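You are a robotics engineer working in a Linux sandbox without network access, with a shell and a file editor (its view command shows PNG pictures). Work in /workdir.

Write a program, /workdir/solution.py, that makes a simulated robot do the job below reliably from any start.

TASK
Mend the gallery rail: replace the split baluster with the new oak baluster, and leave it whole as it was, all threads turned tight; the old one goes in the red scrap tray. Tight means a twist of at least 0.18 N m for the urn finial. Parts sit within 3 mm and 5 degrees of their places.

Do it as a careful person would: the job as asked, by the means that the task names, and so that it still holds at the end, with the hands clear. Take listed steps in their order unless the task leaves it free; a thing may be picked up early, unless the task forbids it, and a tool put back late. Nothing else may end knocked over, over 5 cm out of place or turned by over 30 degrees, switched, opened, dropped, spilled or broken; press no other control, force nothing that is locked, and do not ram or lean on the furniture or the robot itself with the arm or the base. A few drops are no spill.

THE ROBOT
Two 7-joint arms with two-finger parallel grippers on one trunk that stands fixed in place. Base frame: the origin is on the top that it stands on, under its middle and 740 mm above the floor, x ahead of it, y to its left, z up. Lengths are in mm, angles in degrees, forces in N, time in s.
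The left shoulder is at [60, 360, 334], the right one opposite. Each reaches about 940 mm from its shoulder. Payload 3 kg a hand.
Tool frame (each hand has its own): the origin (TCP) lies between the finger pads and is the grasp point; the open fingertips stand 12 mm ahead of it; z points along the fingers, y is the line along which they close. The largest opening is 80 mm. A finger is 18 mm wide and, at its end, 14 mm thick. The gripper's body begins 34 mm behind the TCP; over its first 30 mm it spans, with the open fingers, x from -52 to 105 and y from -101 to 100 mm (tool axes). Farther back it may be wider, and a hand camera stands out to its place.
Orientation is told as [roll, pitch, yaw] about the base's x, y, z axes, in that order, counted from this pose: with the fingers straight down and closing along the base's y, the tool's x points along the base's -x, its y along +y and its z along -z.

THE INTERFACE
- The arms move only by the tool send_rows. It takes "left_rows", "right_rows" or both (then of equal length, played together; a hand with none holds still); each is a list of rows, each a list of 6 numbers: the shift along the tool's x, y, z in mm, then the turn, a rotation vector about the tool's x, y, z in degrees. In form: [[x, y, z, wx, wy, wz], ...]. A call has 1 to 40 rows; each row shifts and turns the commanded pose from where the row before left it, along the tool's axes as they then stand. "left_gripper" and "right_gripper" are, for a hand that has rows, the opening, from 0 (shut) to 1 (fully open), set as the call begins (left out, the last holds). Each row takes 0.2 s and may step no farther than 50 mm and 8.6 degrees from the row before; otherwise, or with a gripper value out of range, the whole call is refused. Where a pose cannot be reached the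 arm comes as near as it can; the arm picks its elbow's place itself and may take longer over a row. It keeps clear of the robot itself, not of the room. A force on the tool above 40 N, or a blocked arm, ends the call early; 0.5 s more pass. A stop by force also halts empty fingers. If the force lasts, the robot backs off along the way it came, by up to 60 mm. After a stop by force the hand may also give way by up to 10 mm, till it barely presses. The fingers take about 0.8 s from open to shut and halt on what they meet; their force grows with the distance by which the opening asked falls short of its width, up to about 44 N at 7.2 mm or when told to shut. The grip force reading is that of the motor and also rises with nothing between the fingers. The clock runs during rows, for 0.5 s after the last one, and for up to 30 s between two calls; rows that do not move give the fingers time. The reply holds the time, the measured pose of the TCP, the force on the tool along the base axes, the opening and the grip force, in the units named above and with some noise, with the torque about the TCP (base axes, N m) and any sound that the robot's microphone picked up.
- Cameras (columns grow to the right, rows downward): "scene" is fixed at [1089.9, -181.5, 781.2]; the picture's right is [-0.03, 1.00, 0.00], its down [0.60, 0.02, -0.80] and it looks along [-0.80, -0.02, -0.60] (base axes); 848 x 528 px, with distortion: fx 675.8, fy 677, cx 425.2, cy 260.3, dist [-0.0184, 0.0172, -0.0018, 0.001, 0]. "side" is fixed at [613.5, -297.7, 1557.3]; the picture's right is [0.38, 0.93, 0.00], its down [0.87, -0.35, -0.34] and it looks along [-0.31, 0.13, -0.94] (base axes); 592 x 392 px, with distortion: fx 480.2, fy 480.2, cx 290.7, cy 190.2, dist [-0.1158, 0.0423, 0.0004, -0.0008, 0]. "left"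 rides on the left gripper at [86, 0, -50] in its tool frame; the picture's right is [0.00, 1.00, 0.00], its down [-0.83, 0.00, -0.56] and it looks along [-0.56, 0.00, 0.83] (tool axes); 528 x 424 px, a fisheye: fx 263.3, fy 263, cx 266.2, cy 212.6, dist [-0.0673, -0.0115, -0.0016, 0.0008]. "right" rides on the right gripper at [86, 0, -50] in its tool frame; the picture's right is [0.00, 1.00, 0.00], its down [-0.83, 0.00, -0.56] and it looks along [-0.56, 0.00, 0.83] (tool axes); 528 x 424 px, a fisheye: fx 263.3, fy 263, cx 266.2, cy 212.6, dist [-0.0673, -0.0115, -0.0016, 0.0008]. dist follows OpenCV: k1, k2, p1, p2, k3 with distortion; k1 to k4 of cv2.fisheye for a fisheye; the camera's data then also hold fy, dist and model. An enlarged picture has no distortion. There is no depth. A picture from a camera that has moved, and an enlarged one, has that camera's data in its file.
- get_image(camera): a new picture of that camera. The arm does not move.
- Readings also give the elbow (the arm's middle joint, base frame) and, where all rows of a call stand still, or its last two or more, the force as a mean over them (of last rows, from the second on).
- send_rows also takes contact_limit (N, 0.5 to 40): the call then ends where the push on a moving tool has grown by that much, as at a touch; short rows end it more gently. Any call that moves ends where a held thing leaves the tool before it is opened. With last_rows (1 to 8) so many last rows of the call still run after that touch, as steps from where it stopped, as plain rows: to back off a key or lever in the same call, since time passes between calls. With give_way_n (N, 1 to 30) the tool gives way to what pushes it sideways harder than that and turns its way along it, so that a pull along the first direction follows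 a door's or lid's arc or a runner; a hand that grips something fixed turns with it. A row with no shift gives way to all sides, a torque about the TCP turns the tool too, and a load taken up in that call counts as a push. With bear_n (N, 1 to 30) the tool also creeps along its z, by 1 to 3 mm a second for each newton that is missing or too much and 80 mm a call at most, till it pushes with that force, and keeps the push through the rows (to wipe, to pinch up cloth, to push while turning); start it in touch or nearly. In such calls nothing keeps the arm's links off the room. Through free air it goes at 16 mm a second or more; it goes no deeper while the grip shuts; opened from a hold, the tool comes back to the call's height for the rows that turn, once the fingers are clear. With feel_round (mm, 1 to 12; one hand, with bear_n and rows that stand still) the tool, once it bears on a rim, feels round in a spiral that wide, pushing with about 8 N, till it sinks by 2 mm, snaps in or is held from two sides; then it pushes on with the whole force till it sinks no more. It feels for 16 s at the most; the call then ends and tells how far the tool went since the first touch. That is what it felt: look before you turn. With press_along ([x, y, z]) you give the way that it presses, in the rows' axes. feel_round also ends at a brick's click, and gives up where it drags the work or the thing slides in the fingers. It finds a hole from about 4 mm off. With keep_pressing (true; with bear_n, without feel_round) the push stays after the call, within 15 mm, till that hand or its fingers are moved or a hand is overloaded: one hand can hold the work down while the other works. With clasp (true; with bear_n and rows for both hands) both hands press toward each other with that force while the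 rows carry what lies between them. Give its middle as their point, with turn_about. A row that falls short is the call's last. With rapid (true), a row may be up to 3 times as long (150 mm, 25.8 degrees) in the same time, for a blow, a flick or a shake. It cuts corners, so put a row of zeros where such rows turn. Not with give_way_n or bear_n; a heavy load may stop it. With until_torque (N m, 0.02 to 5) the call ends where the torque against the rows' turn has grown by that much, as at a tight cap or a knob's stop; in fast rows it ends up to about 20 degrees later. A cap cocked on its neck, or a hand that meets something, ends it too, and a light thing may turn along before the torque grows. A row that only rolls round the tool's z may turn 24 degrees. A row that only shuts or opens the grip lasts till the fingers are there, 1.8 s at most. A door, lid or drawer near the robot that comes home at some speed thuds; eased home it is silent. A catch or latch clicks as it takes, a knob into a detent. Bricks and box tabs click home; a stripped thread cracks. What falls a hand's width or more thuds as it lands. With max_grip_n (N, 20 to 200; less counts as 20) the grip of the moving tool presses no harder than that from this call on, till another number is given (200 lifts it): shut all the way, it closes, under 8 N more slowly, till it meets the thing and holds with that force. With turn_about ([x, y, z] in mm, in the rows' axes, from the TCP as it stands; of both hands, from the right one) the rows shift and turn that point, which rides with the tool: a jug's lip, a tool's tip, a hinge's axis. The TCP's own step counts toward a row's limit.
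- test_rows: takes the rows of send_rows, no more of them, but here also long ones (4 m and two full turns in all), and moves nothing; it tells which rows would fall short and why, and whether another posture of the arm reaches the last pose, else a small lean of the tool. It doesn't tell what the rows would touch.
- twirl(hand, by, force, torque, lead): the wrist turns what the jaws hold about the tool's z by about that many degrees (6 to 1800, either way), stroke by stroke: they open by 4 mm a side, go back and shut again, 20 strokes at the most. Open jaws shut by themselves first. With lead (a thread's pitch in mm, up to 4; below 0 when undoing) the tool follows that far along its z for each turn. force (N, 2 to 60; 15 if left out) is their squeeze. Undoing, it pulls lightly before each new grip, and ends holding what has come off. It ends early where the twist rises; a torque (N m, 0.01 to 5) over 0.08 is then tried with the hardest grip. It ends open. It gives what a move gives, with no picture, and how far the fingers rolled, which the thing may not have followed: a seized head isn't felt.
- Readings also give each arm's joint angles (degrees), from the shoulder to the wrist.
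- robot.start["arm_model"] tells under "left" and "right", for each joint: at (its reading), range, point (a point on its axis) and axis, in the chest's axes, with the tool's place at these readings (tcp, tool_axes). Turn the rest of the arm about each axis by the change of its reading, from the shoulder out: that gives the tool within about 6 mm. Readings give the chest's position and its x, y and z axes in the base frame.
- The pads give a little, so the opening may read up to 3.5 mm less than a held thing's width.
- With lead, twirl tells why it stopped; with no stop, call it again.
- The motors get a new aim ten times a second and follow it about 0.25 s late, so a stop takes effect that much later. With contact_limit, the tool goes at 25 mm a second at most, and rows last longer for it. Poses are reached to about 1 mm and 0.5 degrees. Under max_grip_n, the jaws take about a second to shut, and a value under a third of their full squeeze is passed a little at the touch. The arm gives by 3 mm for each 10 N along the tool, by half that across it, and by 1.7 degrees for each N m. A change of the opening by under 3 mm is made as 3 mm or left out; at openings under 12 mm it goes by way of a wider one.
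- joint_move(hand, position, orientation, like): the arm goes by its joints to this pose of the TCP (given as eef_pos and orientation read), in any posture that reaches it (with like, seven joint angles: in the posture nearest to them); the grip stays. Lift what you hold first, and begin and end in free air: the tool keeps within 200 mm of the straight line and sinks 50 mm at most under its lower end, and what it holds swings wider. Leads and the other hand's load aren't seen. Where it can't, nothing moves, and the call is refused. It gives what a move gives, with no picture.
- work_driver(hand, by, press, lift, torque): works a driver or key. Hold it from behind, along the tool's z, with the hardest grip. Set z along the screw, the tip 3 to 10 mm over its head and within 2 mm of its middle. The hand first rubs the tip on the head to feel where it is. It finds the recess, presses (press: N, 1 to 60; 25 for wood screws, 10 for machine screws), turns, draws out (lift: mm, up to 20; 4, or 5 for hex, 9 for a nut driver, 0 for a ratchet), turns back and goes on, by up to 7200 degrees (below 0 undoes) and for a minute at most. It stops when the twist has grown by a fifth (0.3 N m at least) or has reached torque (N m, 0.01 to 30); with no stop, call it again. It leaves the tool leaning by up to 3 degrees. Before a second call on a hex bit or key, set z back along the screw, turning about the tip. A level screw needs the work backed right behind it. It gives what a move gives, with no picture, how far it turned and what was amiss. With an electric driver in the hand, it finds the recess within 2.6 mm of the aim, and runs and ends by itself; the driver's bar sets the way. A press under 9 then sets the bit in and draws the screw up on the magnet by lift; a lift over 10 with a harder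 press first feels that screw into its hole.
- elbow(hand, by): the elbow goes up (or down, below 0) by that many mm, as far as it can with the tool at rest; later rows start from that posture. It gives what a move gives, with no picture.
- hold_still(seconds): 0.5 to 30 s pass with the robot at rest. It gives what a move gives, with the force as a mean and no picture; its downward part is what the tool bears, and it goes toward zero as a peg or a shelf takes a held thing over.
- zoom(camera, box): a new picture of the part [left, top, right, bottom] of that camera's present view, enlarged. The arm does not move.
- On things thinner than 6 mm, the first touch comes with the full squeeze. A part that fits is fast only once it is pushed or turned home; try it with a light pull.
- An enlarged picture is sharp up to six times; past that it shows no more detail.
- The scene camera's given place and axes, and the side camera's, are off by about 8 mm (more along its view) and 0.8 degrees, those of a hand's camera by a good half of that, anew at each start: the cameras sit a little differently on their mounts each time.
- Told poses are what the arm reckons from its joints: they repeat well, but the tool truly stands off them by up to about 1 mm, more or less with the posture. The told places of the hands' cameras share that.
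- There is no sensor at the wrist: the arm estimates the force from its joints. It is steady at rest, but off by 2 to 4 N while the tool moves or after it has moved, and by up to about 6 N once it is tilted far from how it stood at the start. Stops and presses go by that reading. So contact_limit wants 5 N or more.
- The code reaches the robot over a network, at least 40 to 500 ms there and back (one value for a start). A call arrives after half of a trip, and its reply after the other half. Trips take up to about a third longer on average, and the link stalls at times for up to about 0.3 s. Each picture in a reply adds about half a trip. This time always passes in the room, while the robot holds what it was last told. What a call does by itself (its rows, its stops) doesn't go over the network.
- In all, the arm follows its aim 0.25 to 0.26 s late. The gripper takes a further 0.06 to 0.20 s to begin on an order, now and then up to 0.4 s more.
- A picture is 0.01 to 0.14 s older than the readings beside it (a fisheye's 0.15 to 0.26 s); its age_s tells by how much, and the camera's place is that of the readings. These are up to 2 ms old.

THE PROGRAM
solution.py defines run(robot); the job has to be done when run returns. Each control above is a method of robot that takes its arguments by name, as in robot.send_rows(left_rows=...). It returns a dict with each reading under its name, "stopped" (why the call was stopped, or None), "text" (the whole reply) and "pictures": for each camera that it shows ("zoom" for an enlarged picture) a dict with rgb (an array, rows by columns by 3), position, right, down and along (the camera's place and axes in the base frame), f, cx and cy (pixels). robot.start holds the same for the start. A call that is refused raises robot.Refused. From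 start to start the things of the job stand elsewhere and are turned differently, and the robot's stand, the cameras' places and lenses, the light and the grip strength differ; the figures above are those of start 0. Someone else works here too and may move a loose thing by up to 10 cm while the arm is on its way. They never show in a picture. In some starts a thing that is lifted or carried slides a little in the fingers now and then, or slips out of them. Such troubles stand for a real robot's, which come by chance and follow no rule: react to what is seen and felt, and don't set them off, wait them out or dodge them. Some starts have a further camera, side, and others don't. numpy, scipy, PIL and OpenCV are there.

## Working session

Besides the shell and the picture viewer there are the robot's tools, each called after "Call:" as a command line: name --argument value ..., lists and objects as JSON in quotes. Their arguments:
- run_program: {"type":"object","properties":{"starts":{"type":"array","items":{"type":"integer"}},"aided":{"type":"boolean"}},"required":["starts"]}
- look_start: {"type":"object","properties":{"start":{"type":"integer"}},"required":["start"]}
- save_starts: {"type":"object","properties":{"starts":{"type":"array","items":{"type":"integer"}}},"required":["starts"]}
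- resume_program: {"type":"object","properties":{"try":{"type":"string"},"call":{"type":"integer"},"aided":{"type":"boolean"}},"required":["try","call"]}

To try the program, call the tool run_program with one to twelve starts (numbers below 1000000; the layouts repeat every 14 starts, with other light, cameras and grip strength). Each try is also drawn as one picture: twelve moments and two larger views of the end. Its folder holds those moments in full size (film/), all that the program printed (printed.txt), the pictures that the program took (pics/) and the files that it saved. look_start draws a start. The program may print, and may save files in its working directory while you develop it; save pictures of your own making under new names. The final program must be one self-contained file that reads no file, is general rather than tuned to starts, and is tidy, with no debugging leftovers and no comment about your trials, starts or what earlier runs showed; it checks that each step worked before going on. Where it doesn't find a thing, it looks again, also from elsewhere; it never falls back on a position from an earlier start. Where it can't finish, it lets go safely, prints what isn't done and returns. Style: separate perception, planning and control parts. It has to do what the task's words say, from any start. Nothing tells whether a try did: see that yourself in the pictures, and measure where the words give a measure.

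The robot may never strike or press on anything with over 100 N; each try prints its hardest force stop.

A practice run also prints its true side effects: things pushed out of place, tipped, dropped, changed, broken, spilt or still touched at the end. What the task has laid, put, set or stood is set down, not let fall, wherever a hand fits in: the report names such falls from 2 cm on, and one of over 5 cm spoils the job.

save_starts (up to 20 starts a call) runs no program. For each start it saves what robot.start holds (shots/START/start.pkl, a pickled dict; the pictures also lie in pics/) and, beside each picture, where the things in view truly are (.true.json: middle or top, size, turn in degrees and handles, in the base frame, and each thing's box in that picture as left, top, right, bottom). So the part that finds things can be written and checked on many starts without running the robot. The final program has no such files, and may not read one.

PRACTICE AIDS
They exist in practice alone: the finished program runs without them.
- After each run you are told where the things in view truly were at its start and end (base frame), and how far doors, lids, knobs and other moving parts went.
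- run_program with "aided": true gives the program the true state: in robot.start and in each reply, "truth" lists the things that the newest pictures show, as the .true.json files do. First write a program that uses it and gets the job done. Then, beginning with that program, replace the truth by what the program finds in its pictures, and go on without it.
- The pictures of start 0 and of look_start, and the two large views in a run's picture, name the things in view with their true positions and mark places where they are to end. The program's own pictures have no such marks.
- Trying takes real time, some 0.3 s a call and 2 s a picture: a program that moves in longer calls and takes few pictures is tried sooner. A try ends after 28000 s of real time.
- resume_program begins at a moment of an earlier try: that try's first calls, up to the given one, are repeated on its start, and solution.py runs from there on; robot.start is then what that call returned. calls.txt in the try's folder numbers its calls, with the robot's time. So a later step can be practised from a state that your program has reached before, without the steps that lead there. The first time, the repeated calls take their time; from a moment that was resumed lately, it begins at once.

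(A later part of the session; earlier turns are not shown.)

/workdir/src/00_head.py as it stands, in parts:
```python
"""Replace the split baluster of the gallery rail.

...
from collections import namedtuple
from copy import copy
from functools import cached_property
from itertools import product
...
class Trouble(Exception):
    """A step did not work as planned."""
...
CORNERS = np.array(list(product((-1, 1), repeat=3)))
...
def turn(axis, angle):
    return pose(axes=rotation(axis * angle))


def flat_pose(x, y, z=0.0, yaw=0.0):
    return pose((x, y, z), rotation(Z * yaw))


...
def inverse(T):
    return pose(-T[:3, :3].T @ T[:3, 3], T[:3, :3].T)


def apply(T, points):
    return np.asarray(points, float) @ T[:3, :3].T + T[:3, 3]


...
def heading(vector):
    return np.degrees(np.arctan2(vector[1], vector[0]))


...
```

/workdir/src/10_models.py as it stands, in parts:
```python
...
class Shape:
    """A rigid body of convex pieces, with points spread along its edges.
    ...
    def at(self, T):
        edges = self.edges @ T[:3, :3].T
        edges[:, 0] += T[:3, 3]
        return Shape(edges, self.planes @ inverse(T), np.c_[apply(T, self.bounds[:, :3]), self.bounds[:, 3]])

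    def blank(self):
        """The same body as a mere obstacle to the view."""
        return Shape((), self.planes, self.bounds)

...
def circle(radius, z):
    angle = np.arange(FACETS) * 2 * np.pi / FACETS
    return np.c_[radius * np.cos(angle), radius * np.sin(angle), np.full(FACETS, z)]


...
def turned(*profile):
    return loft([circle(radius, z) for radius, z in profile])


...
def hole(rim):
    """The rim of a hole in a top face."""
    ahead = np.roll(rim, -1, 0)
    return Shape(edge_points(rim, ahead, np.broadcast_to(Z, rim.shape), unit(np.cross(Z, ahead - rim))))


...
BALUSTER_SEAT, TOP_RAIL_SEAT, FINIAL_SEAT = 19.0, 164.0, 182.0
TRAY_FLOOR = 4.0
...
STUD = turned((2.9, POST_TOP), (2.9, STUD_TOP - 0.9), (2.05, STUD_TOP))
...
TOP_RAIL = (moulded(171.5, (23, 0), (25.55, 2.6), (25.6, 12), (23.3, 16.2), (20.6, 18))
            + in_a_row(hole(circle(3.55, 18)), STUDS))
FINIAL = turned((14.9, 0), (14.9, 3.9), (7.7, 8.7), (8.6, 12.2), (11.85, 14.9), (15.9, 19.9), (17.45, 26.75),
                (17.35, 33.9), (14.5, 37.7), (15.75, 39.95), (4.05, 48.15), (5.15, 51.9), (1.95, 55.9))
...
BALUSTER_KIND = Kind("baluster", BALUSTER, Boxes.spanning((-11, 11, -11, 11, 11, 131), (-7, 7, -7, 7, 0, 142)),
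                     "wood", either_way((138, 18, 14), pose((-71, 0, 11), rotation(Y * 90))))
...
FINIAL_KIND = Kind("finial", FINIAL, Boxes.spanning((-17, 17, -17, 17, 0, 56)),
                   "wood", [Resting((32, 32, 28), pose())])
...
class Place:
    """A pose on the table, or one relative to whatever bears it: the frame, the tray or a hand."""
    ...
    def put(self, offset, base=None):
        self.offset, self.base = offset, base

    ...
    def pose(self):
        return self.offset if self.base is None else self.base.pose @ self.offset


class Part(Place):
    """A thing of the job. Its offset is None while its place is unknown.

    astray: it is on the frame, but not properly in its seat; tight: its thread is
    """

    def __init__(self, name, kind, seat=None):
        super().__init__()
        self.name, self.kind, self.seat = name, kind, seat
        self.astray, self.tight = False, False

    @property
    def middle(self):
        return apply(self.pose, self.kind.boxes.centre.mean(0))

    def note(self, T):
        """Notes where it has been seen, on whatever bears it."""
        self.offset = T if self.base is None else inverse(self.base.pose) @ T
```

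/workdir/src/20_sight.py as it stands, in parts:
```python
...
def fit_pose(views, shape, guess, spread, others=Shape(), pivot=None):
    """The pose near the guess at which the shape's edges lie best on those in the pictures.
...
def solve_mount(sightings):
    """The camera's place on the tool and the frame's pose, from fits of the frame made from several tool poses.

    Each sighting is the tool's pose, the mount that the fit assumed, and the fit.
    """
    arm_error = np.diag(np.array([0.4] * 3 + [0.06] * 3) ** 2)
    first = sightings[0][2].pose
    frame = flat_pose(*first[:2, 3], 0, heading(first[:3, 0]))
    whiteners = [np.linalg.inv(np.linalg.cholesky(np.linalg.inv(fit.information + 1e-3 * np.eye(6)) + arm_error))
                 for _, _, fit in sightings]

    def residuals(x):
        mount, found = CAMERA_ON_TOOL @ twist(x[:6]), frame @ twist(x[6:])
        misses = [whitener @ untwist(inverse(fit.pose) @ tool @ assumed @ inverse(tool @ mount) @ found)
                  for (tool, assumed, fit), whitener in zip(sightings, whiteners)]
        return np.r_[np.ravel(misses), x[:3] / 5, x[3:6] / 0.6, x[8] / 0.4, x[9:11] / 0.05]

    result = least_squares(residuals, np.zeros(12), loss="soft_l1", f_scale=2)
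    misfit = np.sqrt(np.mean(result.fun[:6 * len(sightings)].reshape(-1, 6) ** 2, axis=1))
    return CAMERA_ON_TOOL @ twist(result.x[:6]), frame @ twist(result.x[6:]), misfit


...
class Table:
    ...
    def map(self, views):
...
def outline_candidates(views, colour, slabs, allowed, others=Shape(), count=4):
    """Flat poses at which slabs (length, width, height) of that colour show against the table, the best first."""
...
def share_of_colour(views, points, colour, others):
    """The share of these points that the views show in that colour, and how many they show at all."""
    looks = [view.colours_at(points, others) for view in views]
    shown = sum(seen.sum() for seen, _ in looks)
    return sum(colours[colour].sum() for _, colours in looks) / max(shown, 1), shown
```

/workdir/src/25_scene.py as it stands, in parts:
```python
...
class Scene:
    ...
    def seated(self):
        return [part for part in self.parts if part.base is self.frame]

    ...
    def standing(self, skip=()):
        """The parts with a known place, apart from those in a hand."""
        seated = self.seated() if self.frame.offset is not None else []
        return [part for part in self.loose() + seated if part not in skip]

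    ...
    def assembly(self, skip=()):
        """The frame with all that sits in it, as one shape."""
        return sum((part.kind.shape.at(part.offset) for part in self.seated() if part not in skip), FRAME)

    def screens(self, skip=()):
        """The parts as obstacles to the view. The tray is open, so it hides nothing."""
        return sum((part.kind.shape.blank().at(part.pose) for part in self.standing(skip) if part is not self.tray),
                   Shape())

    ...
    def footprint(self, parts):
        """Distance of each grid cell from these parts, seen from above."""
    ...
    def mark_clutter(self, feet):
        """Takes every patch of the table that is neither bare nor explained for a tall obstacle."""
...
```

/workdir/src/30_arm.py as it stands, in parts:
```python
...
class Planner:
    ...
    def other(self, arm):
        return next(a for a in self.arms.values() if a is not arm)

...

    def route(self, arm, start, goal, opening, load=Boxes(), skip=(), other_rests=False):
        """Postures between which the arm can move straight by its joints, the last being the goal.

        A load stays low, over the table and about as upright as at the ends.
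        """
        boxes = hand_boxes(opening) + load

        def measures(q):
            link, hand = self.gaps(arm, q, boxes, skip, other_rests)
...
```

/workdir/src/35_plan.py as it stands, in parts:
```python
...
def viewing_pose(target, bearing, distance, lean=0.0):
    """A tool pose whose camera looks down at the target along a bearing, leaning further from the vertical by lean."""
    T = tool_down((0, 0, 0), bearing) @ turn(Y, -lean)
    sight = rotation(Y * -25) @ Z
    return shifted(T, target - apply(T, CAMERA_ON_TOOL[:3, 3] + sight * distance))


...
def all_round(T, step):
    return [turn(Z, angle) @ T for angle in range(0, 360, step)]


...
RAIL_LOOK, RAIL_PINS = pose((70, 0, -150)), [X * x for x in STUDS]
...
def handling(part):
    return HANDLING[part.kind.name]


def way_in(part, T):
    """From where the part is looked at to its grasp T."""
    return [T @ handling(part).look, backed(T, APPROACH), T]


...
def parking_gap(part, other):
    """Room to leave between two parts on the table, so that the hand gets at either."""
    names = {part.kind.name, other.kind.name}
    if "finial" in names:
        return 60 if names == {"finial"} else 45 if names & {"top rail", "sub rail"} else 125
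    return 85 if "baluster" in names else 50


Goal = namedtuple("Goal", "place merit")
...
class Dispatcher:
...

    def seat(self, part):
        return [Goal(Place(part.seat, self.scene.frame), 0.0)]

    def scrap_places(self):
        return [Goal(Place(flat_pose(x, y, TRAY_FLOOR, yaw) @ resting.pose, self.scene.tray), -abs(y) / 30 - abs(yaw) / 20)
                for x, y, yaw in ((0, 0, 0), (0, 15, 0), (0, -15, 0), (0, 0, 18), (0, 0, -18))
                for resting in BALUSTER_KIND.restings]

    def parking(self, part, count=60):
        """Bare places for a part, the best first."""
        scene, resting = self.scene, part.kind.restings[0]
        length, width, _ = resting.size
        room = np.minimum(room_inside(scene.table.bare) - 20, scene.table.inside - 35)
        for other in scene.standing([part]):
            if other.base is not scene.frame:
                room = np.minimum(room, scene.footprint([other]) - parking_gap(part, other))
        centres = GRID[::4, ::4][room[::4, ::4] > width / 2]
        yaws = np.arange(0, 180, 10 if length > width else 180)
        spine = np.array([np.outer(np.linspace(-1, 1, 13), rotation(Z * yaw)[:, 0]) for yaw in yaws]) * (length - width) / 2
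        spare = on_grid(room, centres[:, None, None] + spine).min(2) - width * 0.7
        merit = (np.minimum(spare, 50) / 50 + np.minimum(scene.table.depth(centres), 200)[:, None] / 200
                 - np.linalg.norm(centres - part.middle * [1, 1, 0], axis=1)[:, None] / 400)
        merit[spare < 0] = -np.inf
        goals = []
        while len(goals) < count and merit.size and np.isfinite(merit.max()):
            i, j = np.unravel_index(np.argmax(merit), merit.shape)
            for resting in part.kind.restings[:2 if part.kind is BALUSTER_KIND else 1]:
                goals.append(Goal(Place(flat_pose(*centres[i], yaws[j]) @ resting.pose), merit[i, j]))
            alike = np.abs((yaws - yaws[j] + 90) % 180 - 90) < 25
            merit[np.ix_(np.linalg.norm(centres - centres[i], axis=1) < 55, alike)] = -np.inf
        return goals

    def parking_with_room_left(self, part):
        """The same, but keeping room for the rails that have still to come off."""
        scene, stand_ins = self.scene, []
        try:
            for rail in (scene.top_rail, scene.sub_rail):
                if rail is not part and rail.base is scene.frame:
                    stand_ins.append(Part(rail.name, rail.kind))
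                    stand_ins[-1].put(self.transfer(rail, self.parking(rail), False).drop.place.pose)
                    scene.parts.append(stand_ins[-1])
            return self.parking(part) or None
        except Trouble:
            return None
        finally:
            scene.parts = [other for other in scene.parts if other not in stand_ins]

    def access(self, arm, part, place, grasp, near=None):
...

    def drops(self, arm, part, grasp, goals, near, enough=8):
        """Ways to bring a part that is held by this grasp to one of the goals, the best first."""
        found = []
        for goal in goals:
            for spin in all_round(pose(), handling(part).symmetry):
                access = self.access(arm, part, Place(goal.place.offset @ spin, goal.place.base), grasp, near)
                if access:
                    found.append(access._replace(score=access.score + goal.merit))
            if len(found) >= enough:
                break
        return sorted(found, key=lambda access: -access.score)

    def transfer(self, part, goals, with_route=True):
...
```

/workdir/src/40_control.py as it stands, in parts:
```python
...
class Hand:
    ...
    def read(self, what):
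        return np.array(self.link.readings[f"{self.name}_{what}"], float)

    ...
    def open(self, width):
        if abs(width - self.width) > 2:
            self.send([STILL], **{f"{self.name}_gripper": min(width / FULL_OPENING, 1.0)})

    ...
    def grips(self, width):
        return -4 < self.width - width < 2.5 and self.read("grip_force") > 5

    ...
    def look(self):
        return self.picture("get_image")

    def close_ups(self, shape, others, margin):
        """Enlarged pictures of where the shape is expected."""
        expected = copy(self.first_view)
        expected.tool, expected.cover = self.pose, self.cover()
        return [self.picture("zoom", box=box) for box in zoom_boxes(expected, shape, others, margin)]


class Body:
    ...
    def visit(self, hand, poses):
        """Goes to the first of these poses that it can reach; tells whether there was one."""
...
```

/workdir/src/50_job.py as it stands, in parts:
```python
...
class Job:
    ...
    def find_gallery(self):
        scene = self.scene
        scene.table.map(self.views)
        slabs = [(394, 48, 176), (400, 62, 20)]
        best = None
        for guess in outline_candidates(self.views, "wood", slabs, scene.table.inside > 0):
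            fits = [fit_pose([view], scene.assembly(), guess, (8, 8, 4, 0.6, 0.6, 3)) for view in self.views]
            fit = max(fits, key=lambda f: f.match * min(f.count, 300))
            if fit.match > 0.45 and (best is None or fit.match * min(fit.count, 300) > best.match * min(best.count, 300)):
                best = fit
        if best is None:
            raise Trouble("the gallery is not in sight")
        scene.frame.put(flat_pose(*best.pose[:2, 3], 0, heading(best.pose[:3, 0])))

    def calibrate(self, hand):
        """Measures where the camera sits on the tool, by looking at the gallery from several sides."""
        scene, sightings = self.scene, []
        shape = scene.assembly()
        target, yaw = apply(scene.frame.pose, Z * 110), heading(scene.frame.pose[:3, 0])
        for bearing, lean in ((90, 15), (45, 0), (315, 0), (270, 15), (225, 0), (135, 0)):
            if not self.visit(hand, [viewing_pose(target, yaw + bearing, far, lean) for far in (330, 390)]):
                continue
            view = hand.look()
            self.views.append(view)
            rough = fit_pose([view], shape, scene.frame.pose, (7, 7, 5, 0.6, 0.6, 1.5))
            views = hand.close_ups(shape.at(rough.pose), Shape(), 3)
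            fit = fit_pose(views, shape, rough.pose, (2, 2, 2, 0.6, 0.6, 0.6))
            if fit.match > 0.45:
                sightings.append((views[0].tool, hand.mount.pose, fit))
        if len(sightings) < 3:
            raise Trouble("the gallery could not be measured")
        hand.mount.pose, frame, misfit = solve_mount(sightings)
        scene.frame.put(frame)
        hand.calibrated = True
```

```bash
cd /workdir && cat dev/x2.py dev/x3.py dev/x6.py | cut -c1-220; grep -A1 twirl runs/013_start9/log.txt | cut -c1-330 | sed -n '1,6p;38,50p'; cat runs/016_start9/printed.txt | tail -20 | cut -c1-300
```

```text
def run(robot):
    job=load(robot,'/workdir/runs/010_start9/state_0125_cal.pkl'); L,R=job.hands['left'],job.hands['right']; scene=job.scene
    for p in scene.parts: p.kind=p.kind
    shape=scene.assembly(); yaw=heading(scene.frame.pose[:3,0]); target=apply(scene.frame.pose,Z*110)
    scene.clutter=Boxes()
    for hand in (R,L):
        for bearing in (90,135):
            for far in (220,330,480):
                if not job.visit(hand,[viewing_pose(target,yaw+bearing,far,15 if bearing==90 else 0)]): log('no',bearing,far); continue
                views=hand.close_ups(shape.at(scene.frame.pose),Shape(),4)
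                fit_pose(views,shape,scene.frame.pose,(2,2,2,.6,.6,.6))
        T=tool_down((330,-150,30) if hand is R else (300,250,30),90 if hand is R else 180)
        r=job.planner.reach(hand.arm,[raised(T,150),T,raised(T,-15)],80)
        if r:
            job.travel(hand,r.q); hand.line(raised(T,150)); hand.line(raised(T,-12)); hand.settle(); hand.send([STILL]*3)
            for i in range(12):
                hand.line(raised(hand.aim,-1)); hand.send([STILL]*2); log('   Z',hand.pose[2,3],hand.aim[2,3],hand.read('contact_force'))
                if hand.read('contact_force')[2]>14: break
            hand.line(raised(T,150))
        if hand is L:
            for b in (180,90,250):
                if job.visit(hand,[viewing_pose(np.array([417,106,10.]),b,250)]):
                    hand.look(); hand.close_ups(TRAY.at(flat_pose(417,106,0,45)),Shape(),25)
        job.rest(hand)
    log('offsets',L.offset,R.offset)
def run(robot):
    job=Job(Spy(robot)); L,R=job.hands['left'],job.hands['right']
    job.rest(R)
    job.survey(L,[(400,250),(300,-50),(100,-150),(-50,150)])
    job.find_gallery()
    job.rest(R)
    job.calibrate(L)
    scene=job.scene; scene.table.map(job.views); scene.clutter=Boxes()
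    f=max(scene.finials,key=lambda p:p.pose[0,3])
    T=f.pose@tool_down((0,0,29.5),90)
    r=job.planner.reach(L.arm,[backed(T,70),T],56,skip=[f]); log(r, job.planner.roll_range(L.arm,r.postures[1],56,[f]))
    job.travel(L,r.postures[0]); L.open(60); L.line(backed(T,70)); L.send([STILL])
    others=scene.screens([f])
    fit=fit_pose(L.close_ups(FINIAL.at(f.pose),others,4),FINIAL,f.pose,(2,2,1,.2,.2,.01),others)
    T=tool_down(apply(fit.pose,Z*29.5),heading(T[:3,1])-90)
    L.line(T,contact_limit=8); L.settle(); L.look()
    L.send([STILL]); save(job,'atfinial')
    for by in (-50,-50,-100,-200):
        r=job.link.call('twirl',hand='left',by=by,lead=-1.0,force=30,torque=0.6); log(r['left_joint angles'])
    L.look()
def run(robot):
    job=load(robot,'/workdir/runs/012_start9/state_0075*'); job.link.robot.n=223; L=job.hands['left']; scene=job.scene
    job.link.call('hold_still',seconds=0.5); L.aim=L.pose
    r=robot.test_rows(left_rows=[[0,0,0,0,0,10]]*20); log({k:v for k,v in r.items() if k!='pictures'})
    r=robot.test_rows(left_rows=[[0,0,0,0,0,10]]*3); log({k:v for k,v in r.items() if k!='pictures'})
    L.close()
    L.send([STILL]*3)
    for i in range(26):
        L.send([[0,0,0,0,0,1.0 if i<10 else 3.0]]+[STILL]*3)
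    L.open(55); L.look()
#82 30s twirl l by=-150.0 lead=-1.0 force=30 torque=0.6 t=105.7 p=[238.3,18.4,212.1] o=[-0.3,0.1,-149.9] F=[-1.4,-0.3,-1.2] M=[-0.02,-0.18,0.07] w=52.2/0.0
     >> fingers rolled: -150.0 | strokes: 2
--
#86 37s twirl l by=-150.0 lead=-1.0 force=30 torque=0.6 t=119.1 p=[238.2,18.4,213.1] o=[-0.1,0.1,-149.5] F=[0.0,1.9,-1.1] M=[-0.13,0.12,-0.13] w=51.9/0.1
     >> fingers rolled: -150.0 | strokes: 2
--
     >> fingers rolled: -150.0 | strokes: 2
--
#134 123s twirl l by=-150.0 lead=-1.0 force=30 torque=0.6 t=280.7 p=[238.8,17.6,217.6] o=[-0.2,-0.2,-149.5] F=[0.9,2.7,-0.9] M=[-0.36,0.05,-0.07] w=51.9/0.0
     >> fingers rolled: -150.0 | strokes: 2
--
#138 129s twirl l by=-150.0 lead=-1.0 force=30 torque=0.6 t=292.1 p=[238.6,17.6,223.1] o=[-0.1,0.2,-149.4] F=[-1.6,0.7,-2.3] M=[-0.2,0.0,0.0] w=34.2/27.2
     >> fingers rolled: -150.0 | strokes: 2 | stopped: it has come off its thread and is still held
```

```bash
cd /workdir && python3 - <<'E'
import re
def sub(f,a,b,n=1):
    s=open(f).read(); assert s.count(a)>=1,(f,a); open(f,'w').write(s.replace(a,b) if n==0 else s.replace(a,b,n))
sub('src/10_models.py','''    """A thing of the job. Its offset is None while its place is unknown.

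    astray: it is on the frame, but not properly in its seat; tight: its thread is
    """
''','''    """A thing of the job. Its offset is None until it has first been seen.

    lost:   it is no longer where it was last known to be
    astray: it is on the frame, but not properly in its seat
    tight:  its thread has been turned tight
    """
''')
sub('src/10_models.py','self.astray, self.tight = False, False','self.lost, self.astray, self.tight = seat is None, False, False')
sub('src/10_models.py','''        self.offset = T if self.base is None else inverse(self.base.pose) @ T''','''        self.offset, self.lost = T if self.base is None else inverse(self.base.pose) @ T, False''')
sub('src/35_plan.py','''    def seat(self, part):
        return [Goal(Place(part.seat, self.scene.frame), 0.0)]
''','''    def seat(self, part):
        """A rail goes back the way round that it was, if it can."""
        return [Goal(Place(T, self.scene.frame), -3.0 * (part.kind in RAILS and T[0, 0] < 0))
                for T in turns_of(part, part.seat)]
''')
sub('src/35_plan.py','''        return [Goal(Place(flat_pose(x, y, TRAY_FLOOR, yaw) @ resting.pose, self.scene.tray), -abs(y) / 30 - abs(yaw) / 20)
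                for x, y, yaw in ((0, 0, 0), (0, 15, 0), (0, -15, 0), (0, 0, 18), (0, 0, -18))
                for resting in BALUSTER_KIND.restings]
''','''        return [Goal(Place(T, self.scene.tray), -abs(y) / 30 - abs(yaw) / 20)
                for y, yaw in ((0, 0), (15, 0), (-15, 0), (0, 18), (0, -18))
                for resting in BALUSTER_KIND.restings
                for T in turns_of(self.scene.split, flat_pose(0, y, TRAY_FLOOR, yaw) @ resting.pose)]
''')
sub('src/35_plan.py','''        goals = []
        while len(goals) < count and merit.size and np.isfinite(merit.max()):
            i, j = np.unravel_index(np.argmax(merit), merit.shape)
            for resting in part.kind.restings[:2 if part.kind is BALUSTER_KIND else 1]:
                goals.append(Goal(Place(flat_pose(*centres[i], yaws[j]) @ resting.pose), merit[i, j]))
''','''        goals = []
        for _ in range(count):
            if not np.isfinite(merit).any():
                break
            i, j = np.unravel_index(np.argmax(merit), merit.shape)
            goals += [Goal(Place(T), merit[i, j])
                      for resting in part.kind.restings[:2 if part.kind is BALUSTER_KIND else 1]
                      for T in turns_of(part, flat_pose(*centres[i], yaws[j]) @ resting.pose)]
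''')
sub('src/35_plan.py','''            for spin in all_round(pose(), handling(part).symmetry):
                access = self.access(arm, part, Place(goal.place.offset @ spin, goal.place.base), grasp, near)
                if access:
                    found.append(access._replace(score=access.score + goal.merit))
''','''            access = self.access(arm, part, goal.place, grasp, near)
            if access:
                found.append(access._replace(score=access.score + goal.merit))
''')
sub('src/35_plan.py','enough=8','enough=12')
sub('src/35_plan.py','''def way_in(part, T):''','''def turns_of(part, T):
    """The poses that look the same as T."""
    return [T @ spin for spin in all_round(pose(), handling(part).symmetry)]


def way_in(part, T):''')
sub('src/35_plan.py','45 if names & {"top rail", "sub rail"} else 125','45 if {part.kind.name, other.kind.name} & {"top rail", "sub rail"} else 125')
sub('src/35_plan.py','45 if {part.kind.name, other.kind.name} & {"top rail", "sub rail"} else 125','45 if names & {"top rail", "sub rail"} else 125')
sub('src/35_plan.py','part.kind in RAILS and','handling(part).pins is RAIL_PINS and')
sub('src/35_plan.py','''    def parking_with_room_left(self, part):
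        """The same, but keeping room for the rails that have still to come off."""
        scene, stand_ins = self.scene, []
        try:
            for rail in (scene.top_rail, scene.sub_rail):
                if rail is not part and rail.base is scene.frame:
                    stand_ins.append(Part(rail.name, rail.kind))
                    stand_ins[-1].put(self.transfer(rail, self.parking(rail), False).drop.place.pose)
                    scene.parts.append(stand_ins[-1])
            return self.parking(part) or None
        except Trouble:
            return None
        finally:
            scene.parts = [other for other in scene.parts if other not in stand_ins]
''','''    def parking_with_room_left(self, part):
        """The same, but first those that keep room for the rails that have still to come off."""
        scene, stand_ins, roomy = self.scene, [], []
        with suppress(Trouble):
            for rail in (scene.top_rail, scene.sub_rail):
                if rail is not part and rail.base is scene.frame:
                    stand_ins.append(Part(rail.name, rail.kind))
                    stand_ins[-1].put(self.transfer(rail, self.parking(rail), False).drop.place.pose)
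                    scene.parts.append(stand_ins[-1])
            roomy = self.parking(part)
        scene.parts = [other for other in scene.parts if other not in stand_ins]
        return roomy + [Goal(place, merit - 5) for place, merit in self.parking(part)]
''')
sub('src/00_head.py','from copy import copy\n','from contextlib import suppress\nfrom copy import copy\n')
sub('src/30_arm.py','''    def route(self''','''    def route(self''')
E
cat > src/45_scout.py <<'E'


# =============================================================================
# Control: looking for parts and measuring them
# =============================================================================

SURVEY = np.array([(400, 250, 0), (300, -50, 0), (100, -150, 0), (-50, 150, 0)], float)
AROUND = np.array([(0, 0, 0), (110, 110, 0), (-110, 110, 0), (0, -150, 0)], float)
GALLERY_SLABS = [(394, 48, 176), (400, 62, 20)]
TAPE = np.concatenate([circle(10.8, z) for z in np.linspace(40, 100, 16)])
ROUGH_MATCH, GOOD_MATCH = 0.4, 0.55
FINE_SPREAD = np.array([1.5, 1.5, 1.5, 0.6, 0.6, 1.2])
FRAME_SPREAD = (4, 4, 1, 0.15, 0.15, 1.2)
HELD_SPREAD = (4, 0.5, 4, 0.5, 5, 0.5)


def level_with(part, T):
    """The middle of a part at pose T, with z up and x the way that it is longest."""
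    boxes = part.kind.boxes
    longest = T[:3, np.argmax(boxes.half.max(0))]
    return flat_pose(*apply(T, boxes.centre.mean(0)), heading(longest))


def misplacement(part, A, B):
    """How far a part's corners lie apart between two of its poses."""
    corners = part.kind.boxes.centre[0] + part.kind.boxes.half[0] * CORNERS
    return np.linalg.norm(apply(A, corners) - apply(B, corners), axis=1).max()


class Scout:
    """Keeps the scene up to date with the hands' cameras."""

    def __init__(self, body):
        self.body, self.scene = body, body.scene
        self.views = []

    def overview(self, hand, targets):
        """Pictures of places on the table from high up."""
        views = []
        for target in targets:
            away = heading(target - hand.arm.foot)
            if self.body.visit(hand, [viewing_pose(target, away + side, 540) for side in (180, 135, -135, 90, -90, 0)]):
                views.append(hand.look())
        return views

    def explore(self, hand):
        """Gets to know the table, the gallery with its split baluster, the new one and the tray."""
        scene = self.scene
        self.views += self.overview(hand, SURVEY)
        scene.table.map(self.views)
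        self.find_gallery(self.views)
        self.calibrate(hand)
        scene.table.map(self.views)
        split = self.find_split()
        for part in (scene.tray, scene.new):
            if not self.recognise(hand, part, self.views):
                self.search(part)
        scene.mark_clutter([arm.foot for arm in self.body.planner.arms.values()])
        scene.split, scene.new.seat, split.name = split, split.seat, "split baluster"

    def find_gallery(self, views):
        scene = self.scene
        slabs = GALLERY_SLABS[scene.top_rail.base is not scene.frame:]
        fits = [fit_pose([view], scene.assembly(), guess, (8, 8, 4, 0.6, 0.6, 3))
                for guess in outline_candidates(views, "wood", slabs, scene.table.inside > 0) for view in views]
        fits = [fit for fit in fits if fit.match > 0.45]
        if not fits:
            raise Trouble("the gallery is not in sight")
        T = max(fits, key=lambda fit: fit.match * min(fit.count, 300)).pose
        if scene.frame.offset is not None and T[:3, 0] @ scene.frame.pose[:3, 0] < 0:
            T = T @ turn(Z, 180)
        scene.frame.note(flat_pose(*T[:2, 3], 0, heading(T[:3, 0])))

    def calibrate(self, hand):
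        """Measures where the camera sits on the tool, by looking at the gallery from several sides."""
        scene, sightings = self.scene, []
        shape, others = scene.assembly(), scene.screens([scene.frame] + scene.seated())
        target, yaw = apply(scene.frame.pose, Z * 110), heading(scene.frame.pose[:3, 0])
        for bearing, lean in ((90, 15), (45, 0), (315, 0), (270, 15), (225, 0), (135, 0)):
            if not self.body.visit(hand, [viewing_pose(target, yaw + bearing, far, lean) for far in (330, 390)]):
                continue
            view = hand.look()
            if scene.split is None:
                self.views.append(view)
            rough = fit_pose([view], shape, scene.frame.pose, (7, 7, 5, 0.6, 0.6, 1.5), others)
            views = hand.close_ups(shape.at(rough.pose), others, 3)
            fit = fit_pose(views, shape, rough.pose, (2, 2, 2, 0.6, 0.6, 0.6), others)
            if fit.match > GOOD_MATCH:
                sightings.append((views[0].tool, hand.mount.pose, fit))
        if len(sightings) < 3:
            raise Trouble(f"the {hand.name} camera could not be calibrated")
        hand.mount.pose, frame = solve_mount(sightings)
        scene.frame.note(frame)
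        hand.calibrated = True

    def taped(self, part, views):
        """The share of a baluster's shaft that shows blue tape."""
        return share_of_colour(views, apply(part.pose, TAPE), "blue", self.scene.screens())[0]

    def find_split(self):
        shares = np.array([self.taped(baluster, self.views) for baluster in self.scene.balusters])
        second, best = np.sort(shares)[-2:]
        if best < 0.04 + 2 * second:
            raise Trouble("no baluster is marked as split")
        return self.scene.balusters[np.argmax(shares)]

    def recognise(self, hand, part, views):
        """Picks a loose part out in these views and makes sure of it from close by. Tells whether it did."""
        scene, kind = self.scene, part.kind
        known = [other for other in scene.standing([part]) if not other.lost]
        others = scene.screens([other for other in scene.parts if other not in known])
        allowed = (scene.table.inside > 0) & (scene.footprint([other for other in known if other is not scene.tray]) > 0)
        candidates = []
        for size in dict.fromkeys(resting.size for resting in kind.restings):
            for spot in outline_candidates(views, kind.colour, [size], allowed, others):
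                guesses = [spot @ resting.pose for resting in kind.restings if resting.size == size]
                fit = fit_pose(views, kind.shape, guesses[0], (5, 5, 0.3, 0.1, 0.1, 5), others, spot)
                candidates.append((fit.match, [fit.pose @ inverse(guesses[0]) @ guess for guess in guesses]))
        for match, guesses in sorted(candidates, key=lambda candidate: -candidate[0])[:3]:
            level = level_with(part, guesses[0])
            poses = [viewing_pose(level[:3, 3], heading(level[:3, 0]) + side, far)
                     for far in (280, 380, 500) for side in (90, -90, 45, -45, 135, -135, 0, 180)]
            if match > 0.25 and self.body.visit(hand, poses):
                close = hand.close_ups(kind.shape.at(guesses[0]), others, 12)
                fit = max((fit_pose(close, kind.shape, guess, (4, 4, 0.3, 0.1, 0.1, 3), others, level) for guess in guesses),
                          key=lambda fit: fit.match)
                if fit.match > GOOD_MATCH:
                    part.put(fit.pose)
                    part.lost = False
                    return True
        return False

    def search(self, part):
        """Looks for a lost part round where it was, then all over the table, with either hand."""
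        rounds = [SURVEY] if part.offset is None else [part.middle * [1, 1, 0] + AROUND, SURVEY]
        for hand in sorted(self.body.hands.values(), key=lambda hand: not hand.calibrated):
            for targets in rounds:
                views = self.overview(hand, targets)
                if part is self.scene.frame:
                    return self.find_gallery(views)
                if not hand.calibrated:
                    self.calibrate(hand)
                if self.recognise(hand, part, views):
                    return
        raise Trouble(f"the {part.name} was not found")

    def sight(self, hand, shape, guess, spread, others, pivot, closely=True):
        """Fits a shape in the whole picture, then in enlarged parts of it. Gives its pose, or None."""
        fit = fit_pose([hand.look()], shape, guess, spread, others, pivot)
        if closely and fit.match > ROUGH_MATCH:
            views = hand.close_ups(shape.at(fit.pose), others, 3)
            fit = fit_pose(views, shape, fit.pose, np.minimum(spread, FINE_SPREAD), others, fit.pose @ inverse(guess) @ pivot)
        return fit.pose if fit.match > (GOOD_MATCH if closely else ROUGH_MATCH) else None

    def measure(self, hand, part, closely=True):
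        """Measures a loose part, or the frame that bears it, from where the hand is."""
        scene = self.scene
        held = self.body.held(hand)
        blind = held.kind.shape.blank().at(held.pose) if held else Shape()
        if scene.frame in (part, part.base):
            part, shape, spread = scene.frame, scene.assembly(), FRAME_SPREAD
            others, pivot = scene.screens([part] + scene.seated()), part.pose
        else:
            shape, spread = part.kind.shape, (3, 3, 0.1, 0.05, 0.05, 0.01 if part.kind is FINIAL_KIND else 2)
            others, pivot = scene.screens([part]), level_with(part, part.pose)
        T = self.sight(hand, shape, part.pose, spread, others + blind, pivot, closely)
        if T is None or (not closely and misplacement(part, T, part.pose) > 4):
            part.lost = True
            raise Trouble(f"the {part.name} is not where it was")
        if closely:
            part.note(T)

    def measure_held(self, hand, part):
        """Measures how a part lies between the fingers."""
        if not hand.grips(handling(part).width):
            raise Trouble(f"the {part.name} has left the fingers")
        for spread in (HELD_SPREAD, np.multiply(HELD_SPREAD, [3, 1, 3, 1, 3, 1])):
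            T = self.sight(hand, part.kind.shape, part.pose, spread, self.scene.screens(), hand.pose)
            if T is not None:
                return part.note(T)
        raise Trouble(f"the {part.name} does not lie properly in the fingers")

    def measure_seated(self, hand, part):
        """Measures a part against the rest of the gallery, and notes whether it sits in its place."""
        scene = self.scene
        views = hand.close_ups(part.kind.shape.at(part.pose), scene.screens([part]), 15)
        frame = fit_pose(views, scene.assembly([part]), scene.frame.pose, np.minimum(FRAME_SPREAD, FINE_SPREAD),
                         part.kind.shape.blank().at(part.pose)).pose
        spread = (1, 1, 3, 1, 1, 0.01 if part.kind is FINIAL_KIND else 1)
        fit = fit_pose(views, part.kind.shape, frame @ part.offset, spread, scene.screens([part]))
        if fit.match < GOOD_MATCH:
            return False
        return fit.pose, frame

    def stud_foot(self, hand, part):
        """Where the stud for a held finial comes out of the top rail."""
        scene, seat = self.scene, self.scene.frame.pose @ part.seat
        shape = STUD.at(pose(-Z * FINIAL_SEAT)) + hole(circle(3.55, 0))
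        others = FINIAL.blank().at(part.pose) + TOP_RAIL.blank().at(scene.top_rail.pose)
        views = hand.close_ups(turned((15, 0), (15, 1)).at(seat), others, 3)
        fit = fit_pose(views, shape, seat, (1.5, 1.5, 0.02, 0.02, 0.02, 0.01), others)
        return (fit.pose if fit.match > GOOD_MATCH else seat)[:3, 3]
E
sed -i 's/    misfit = np.sqrt(np.mean(result.fun.*//; s/frame @ twist(result.x\[6:\]), misfit/frame @ twist(result.x[6:])/' src/20_sight.py && python3 - <<'E'
s=open('/workdir/src/20_sight.py').read().replace("f_scale=2)\n\n    return","f_scale=2)\n    return"); open('/workdir/src/20_sight.py','w').write(s)
E
```

```text
(no output)
```

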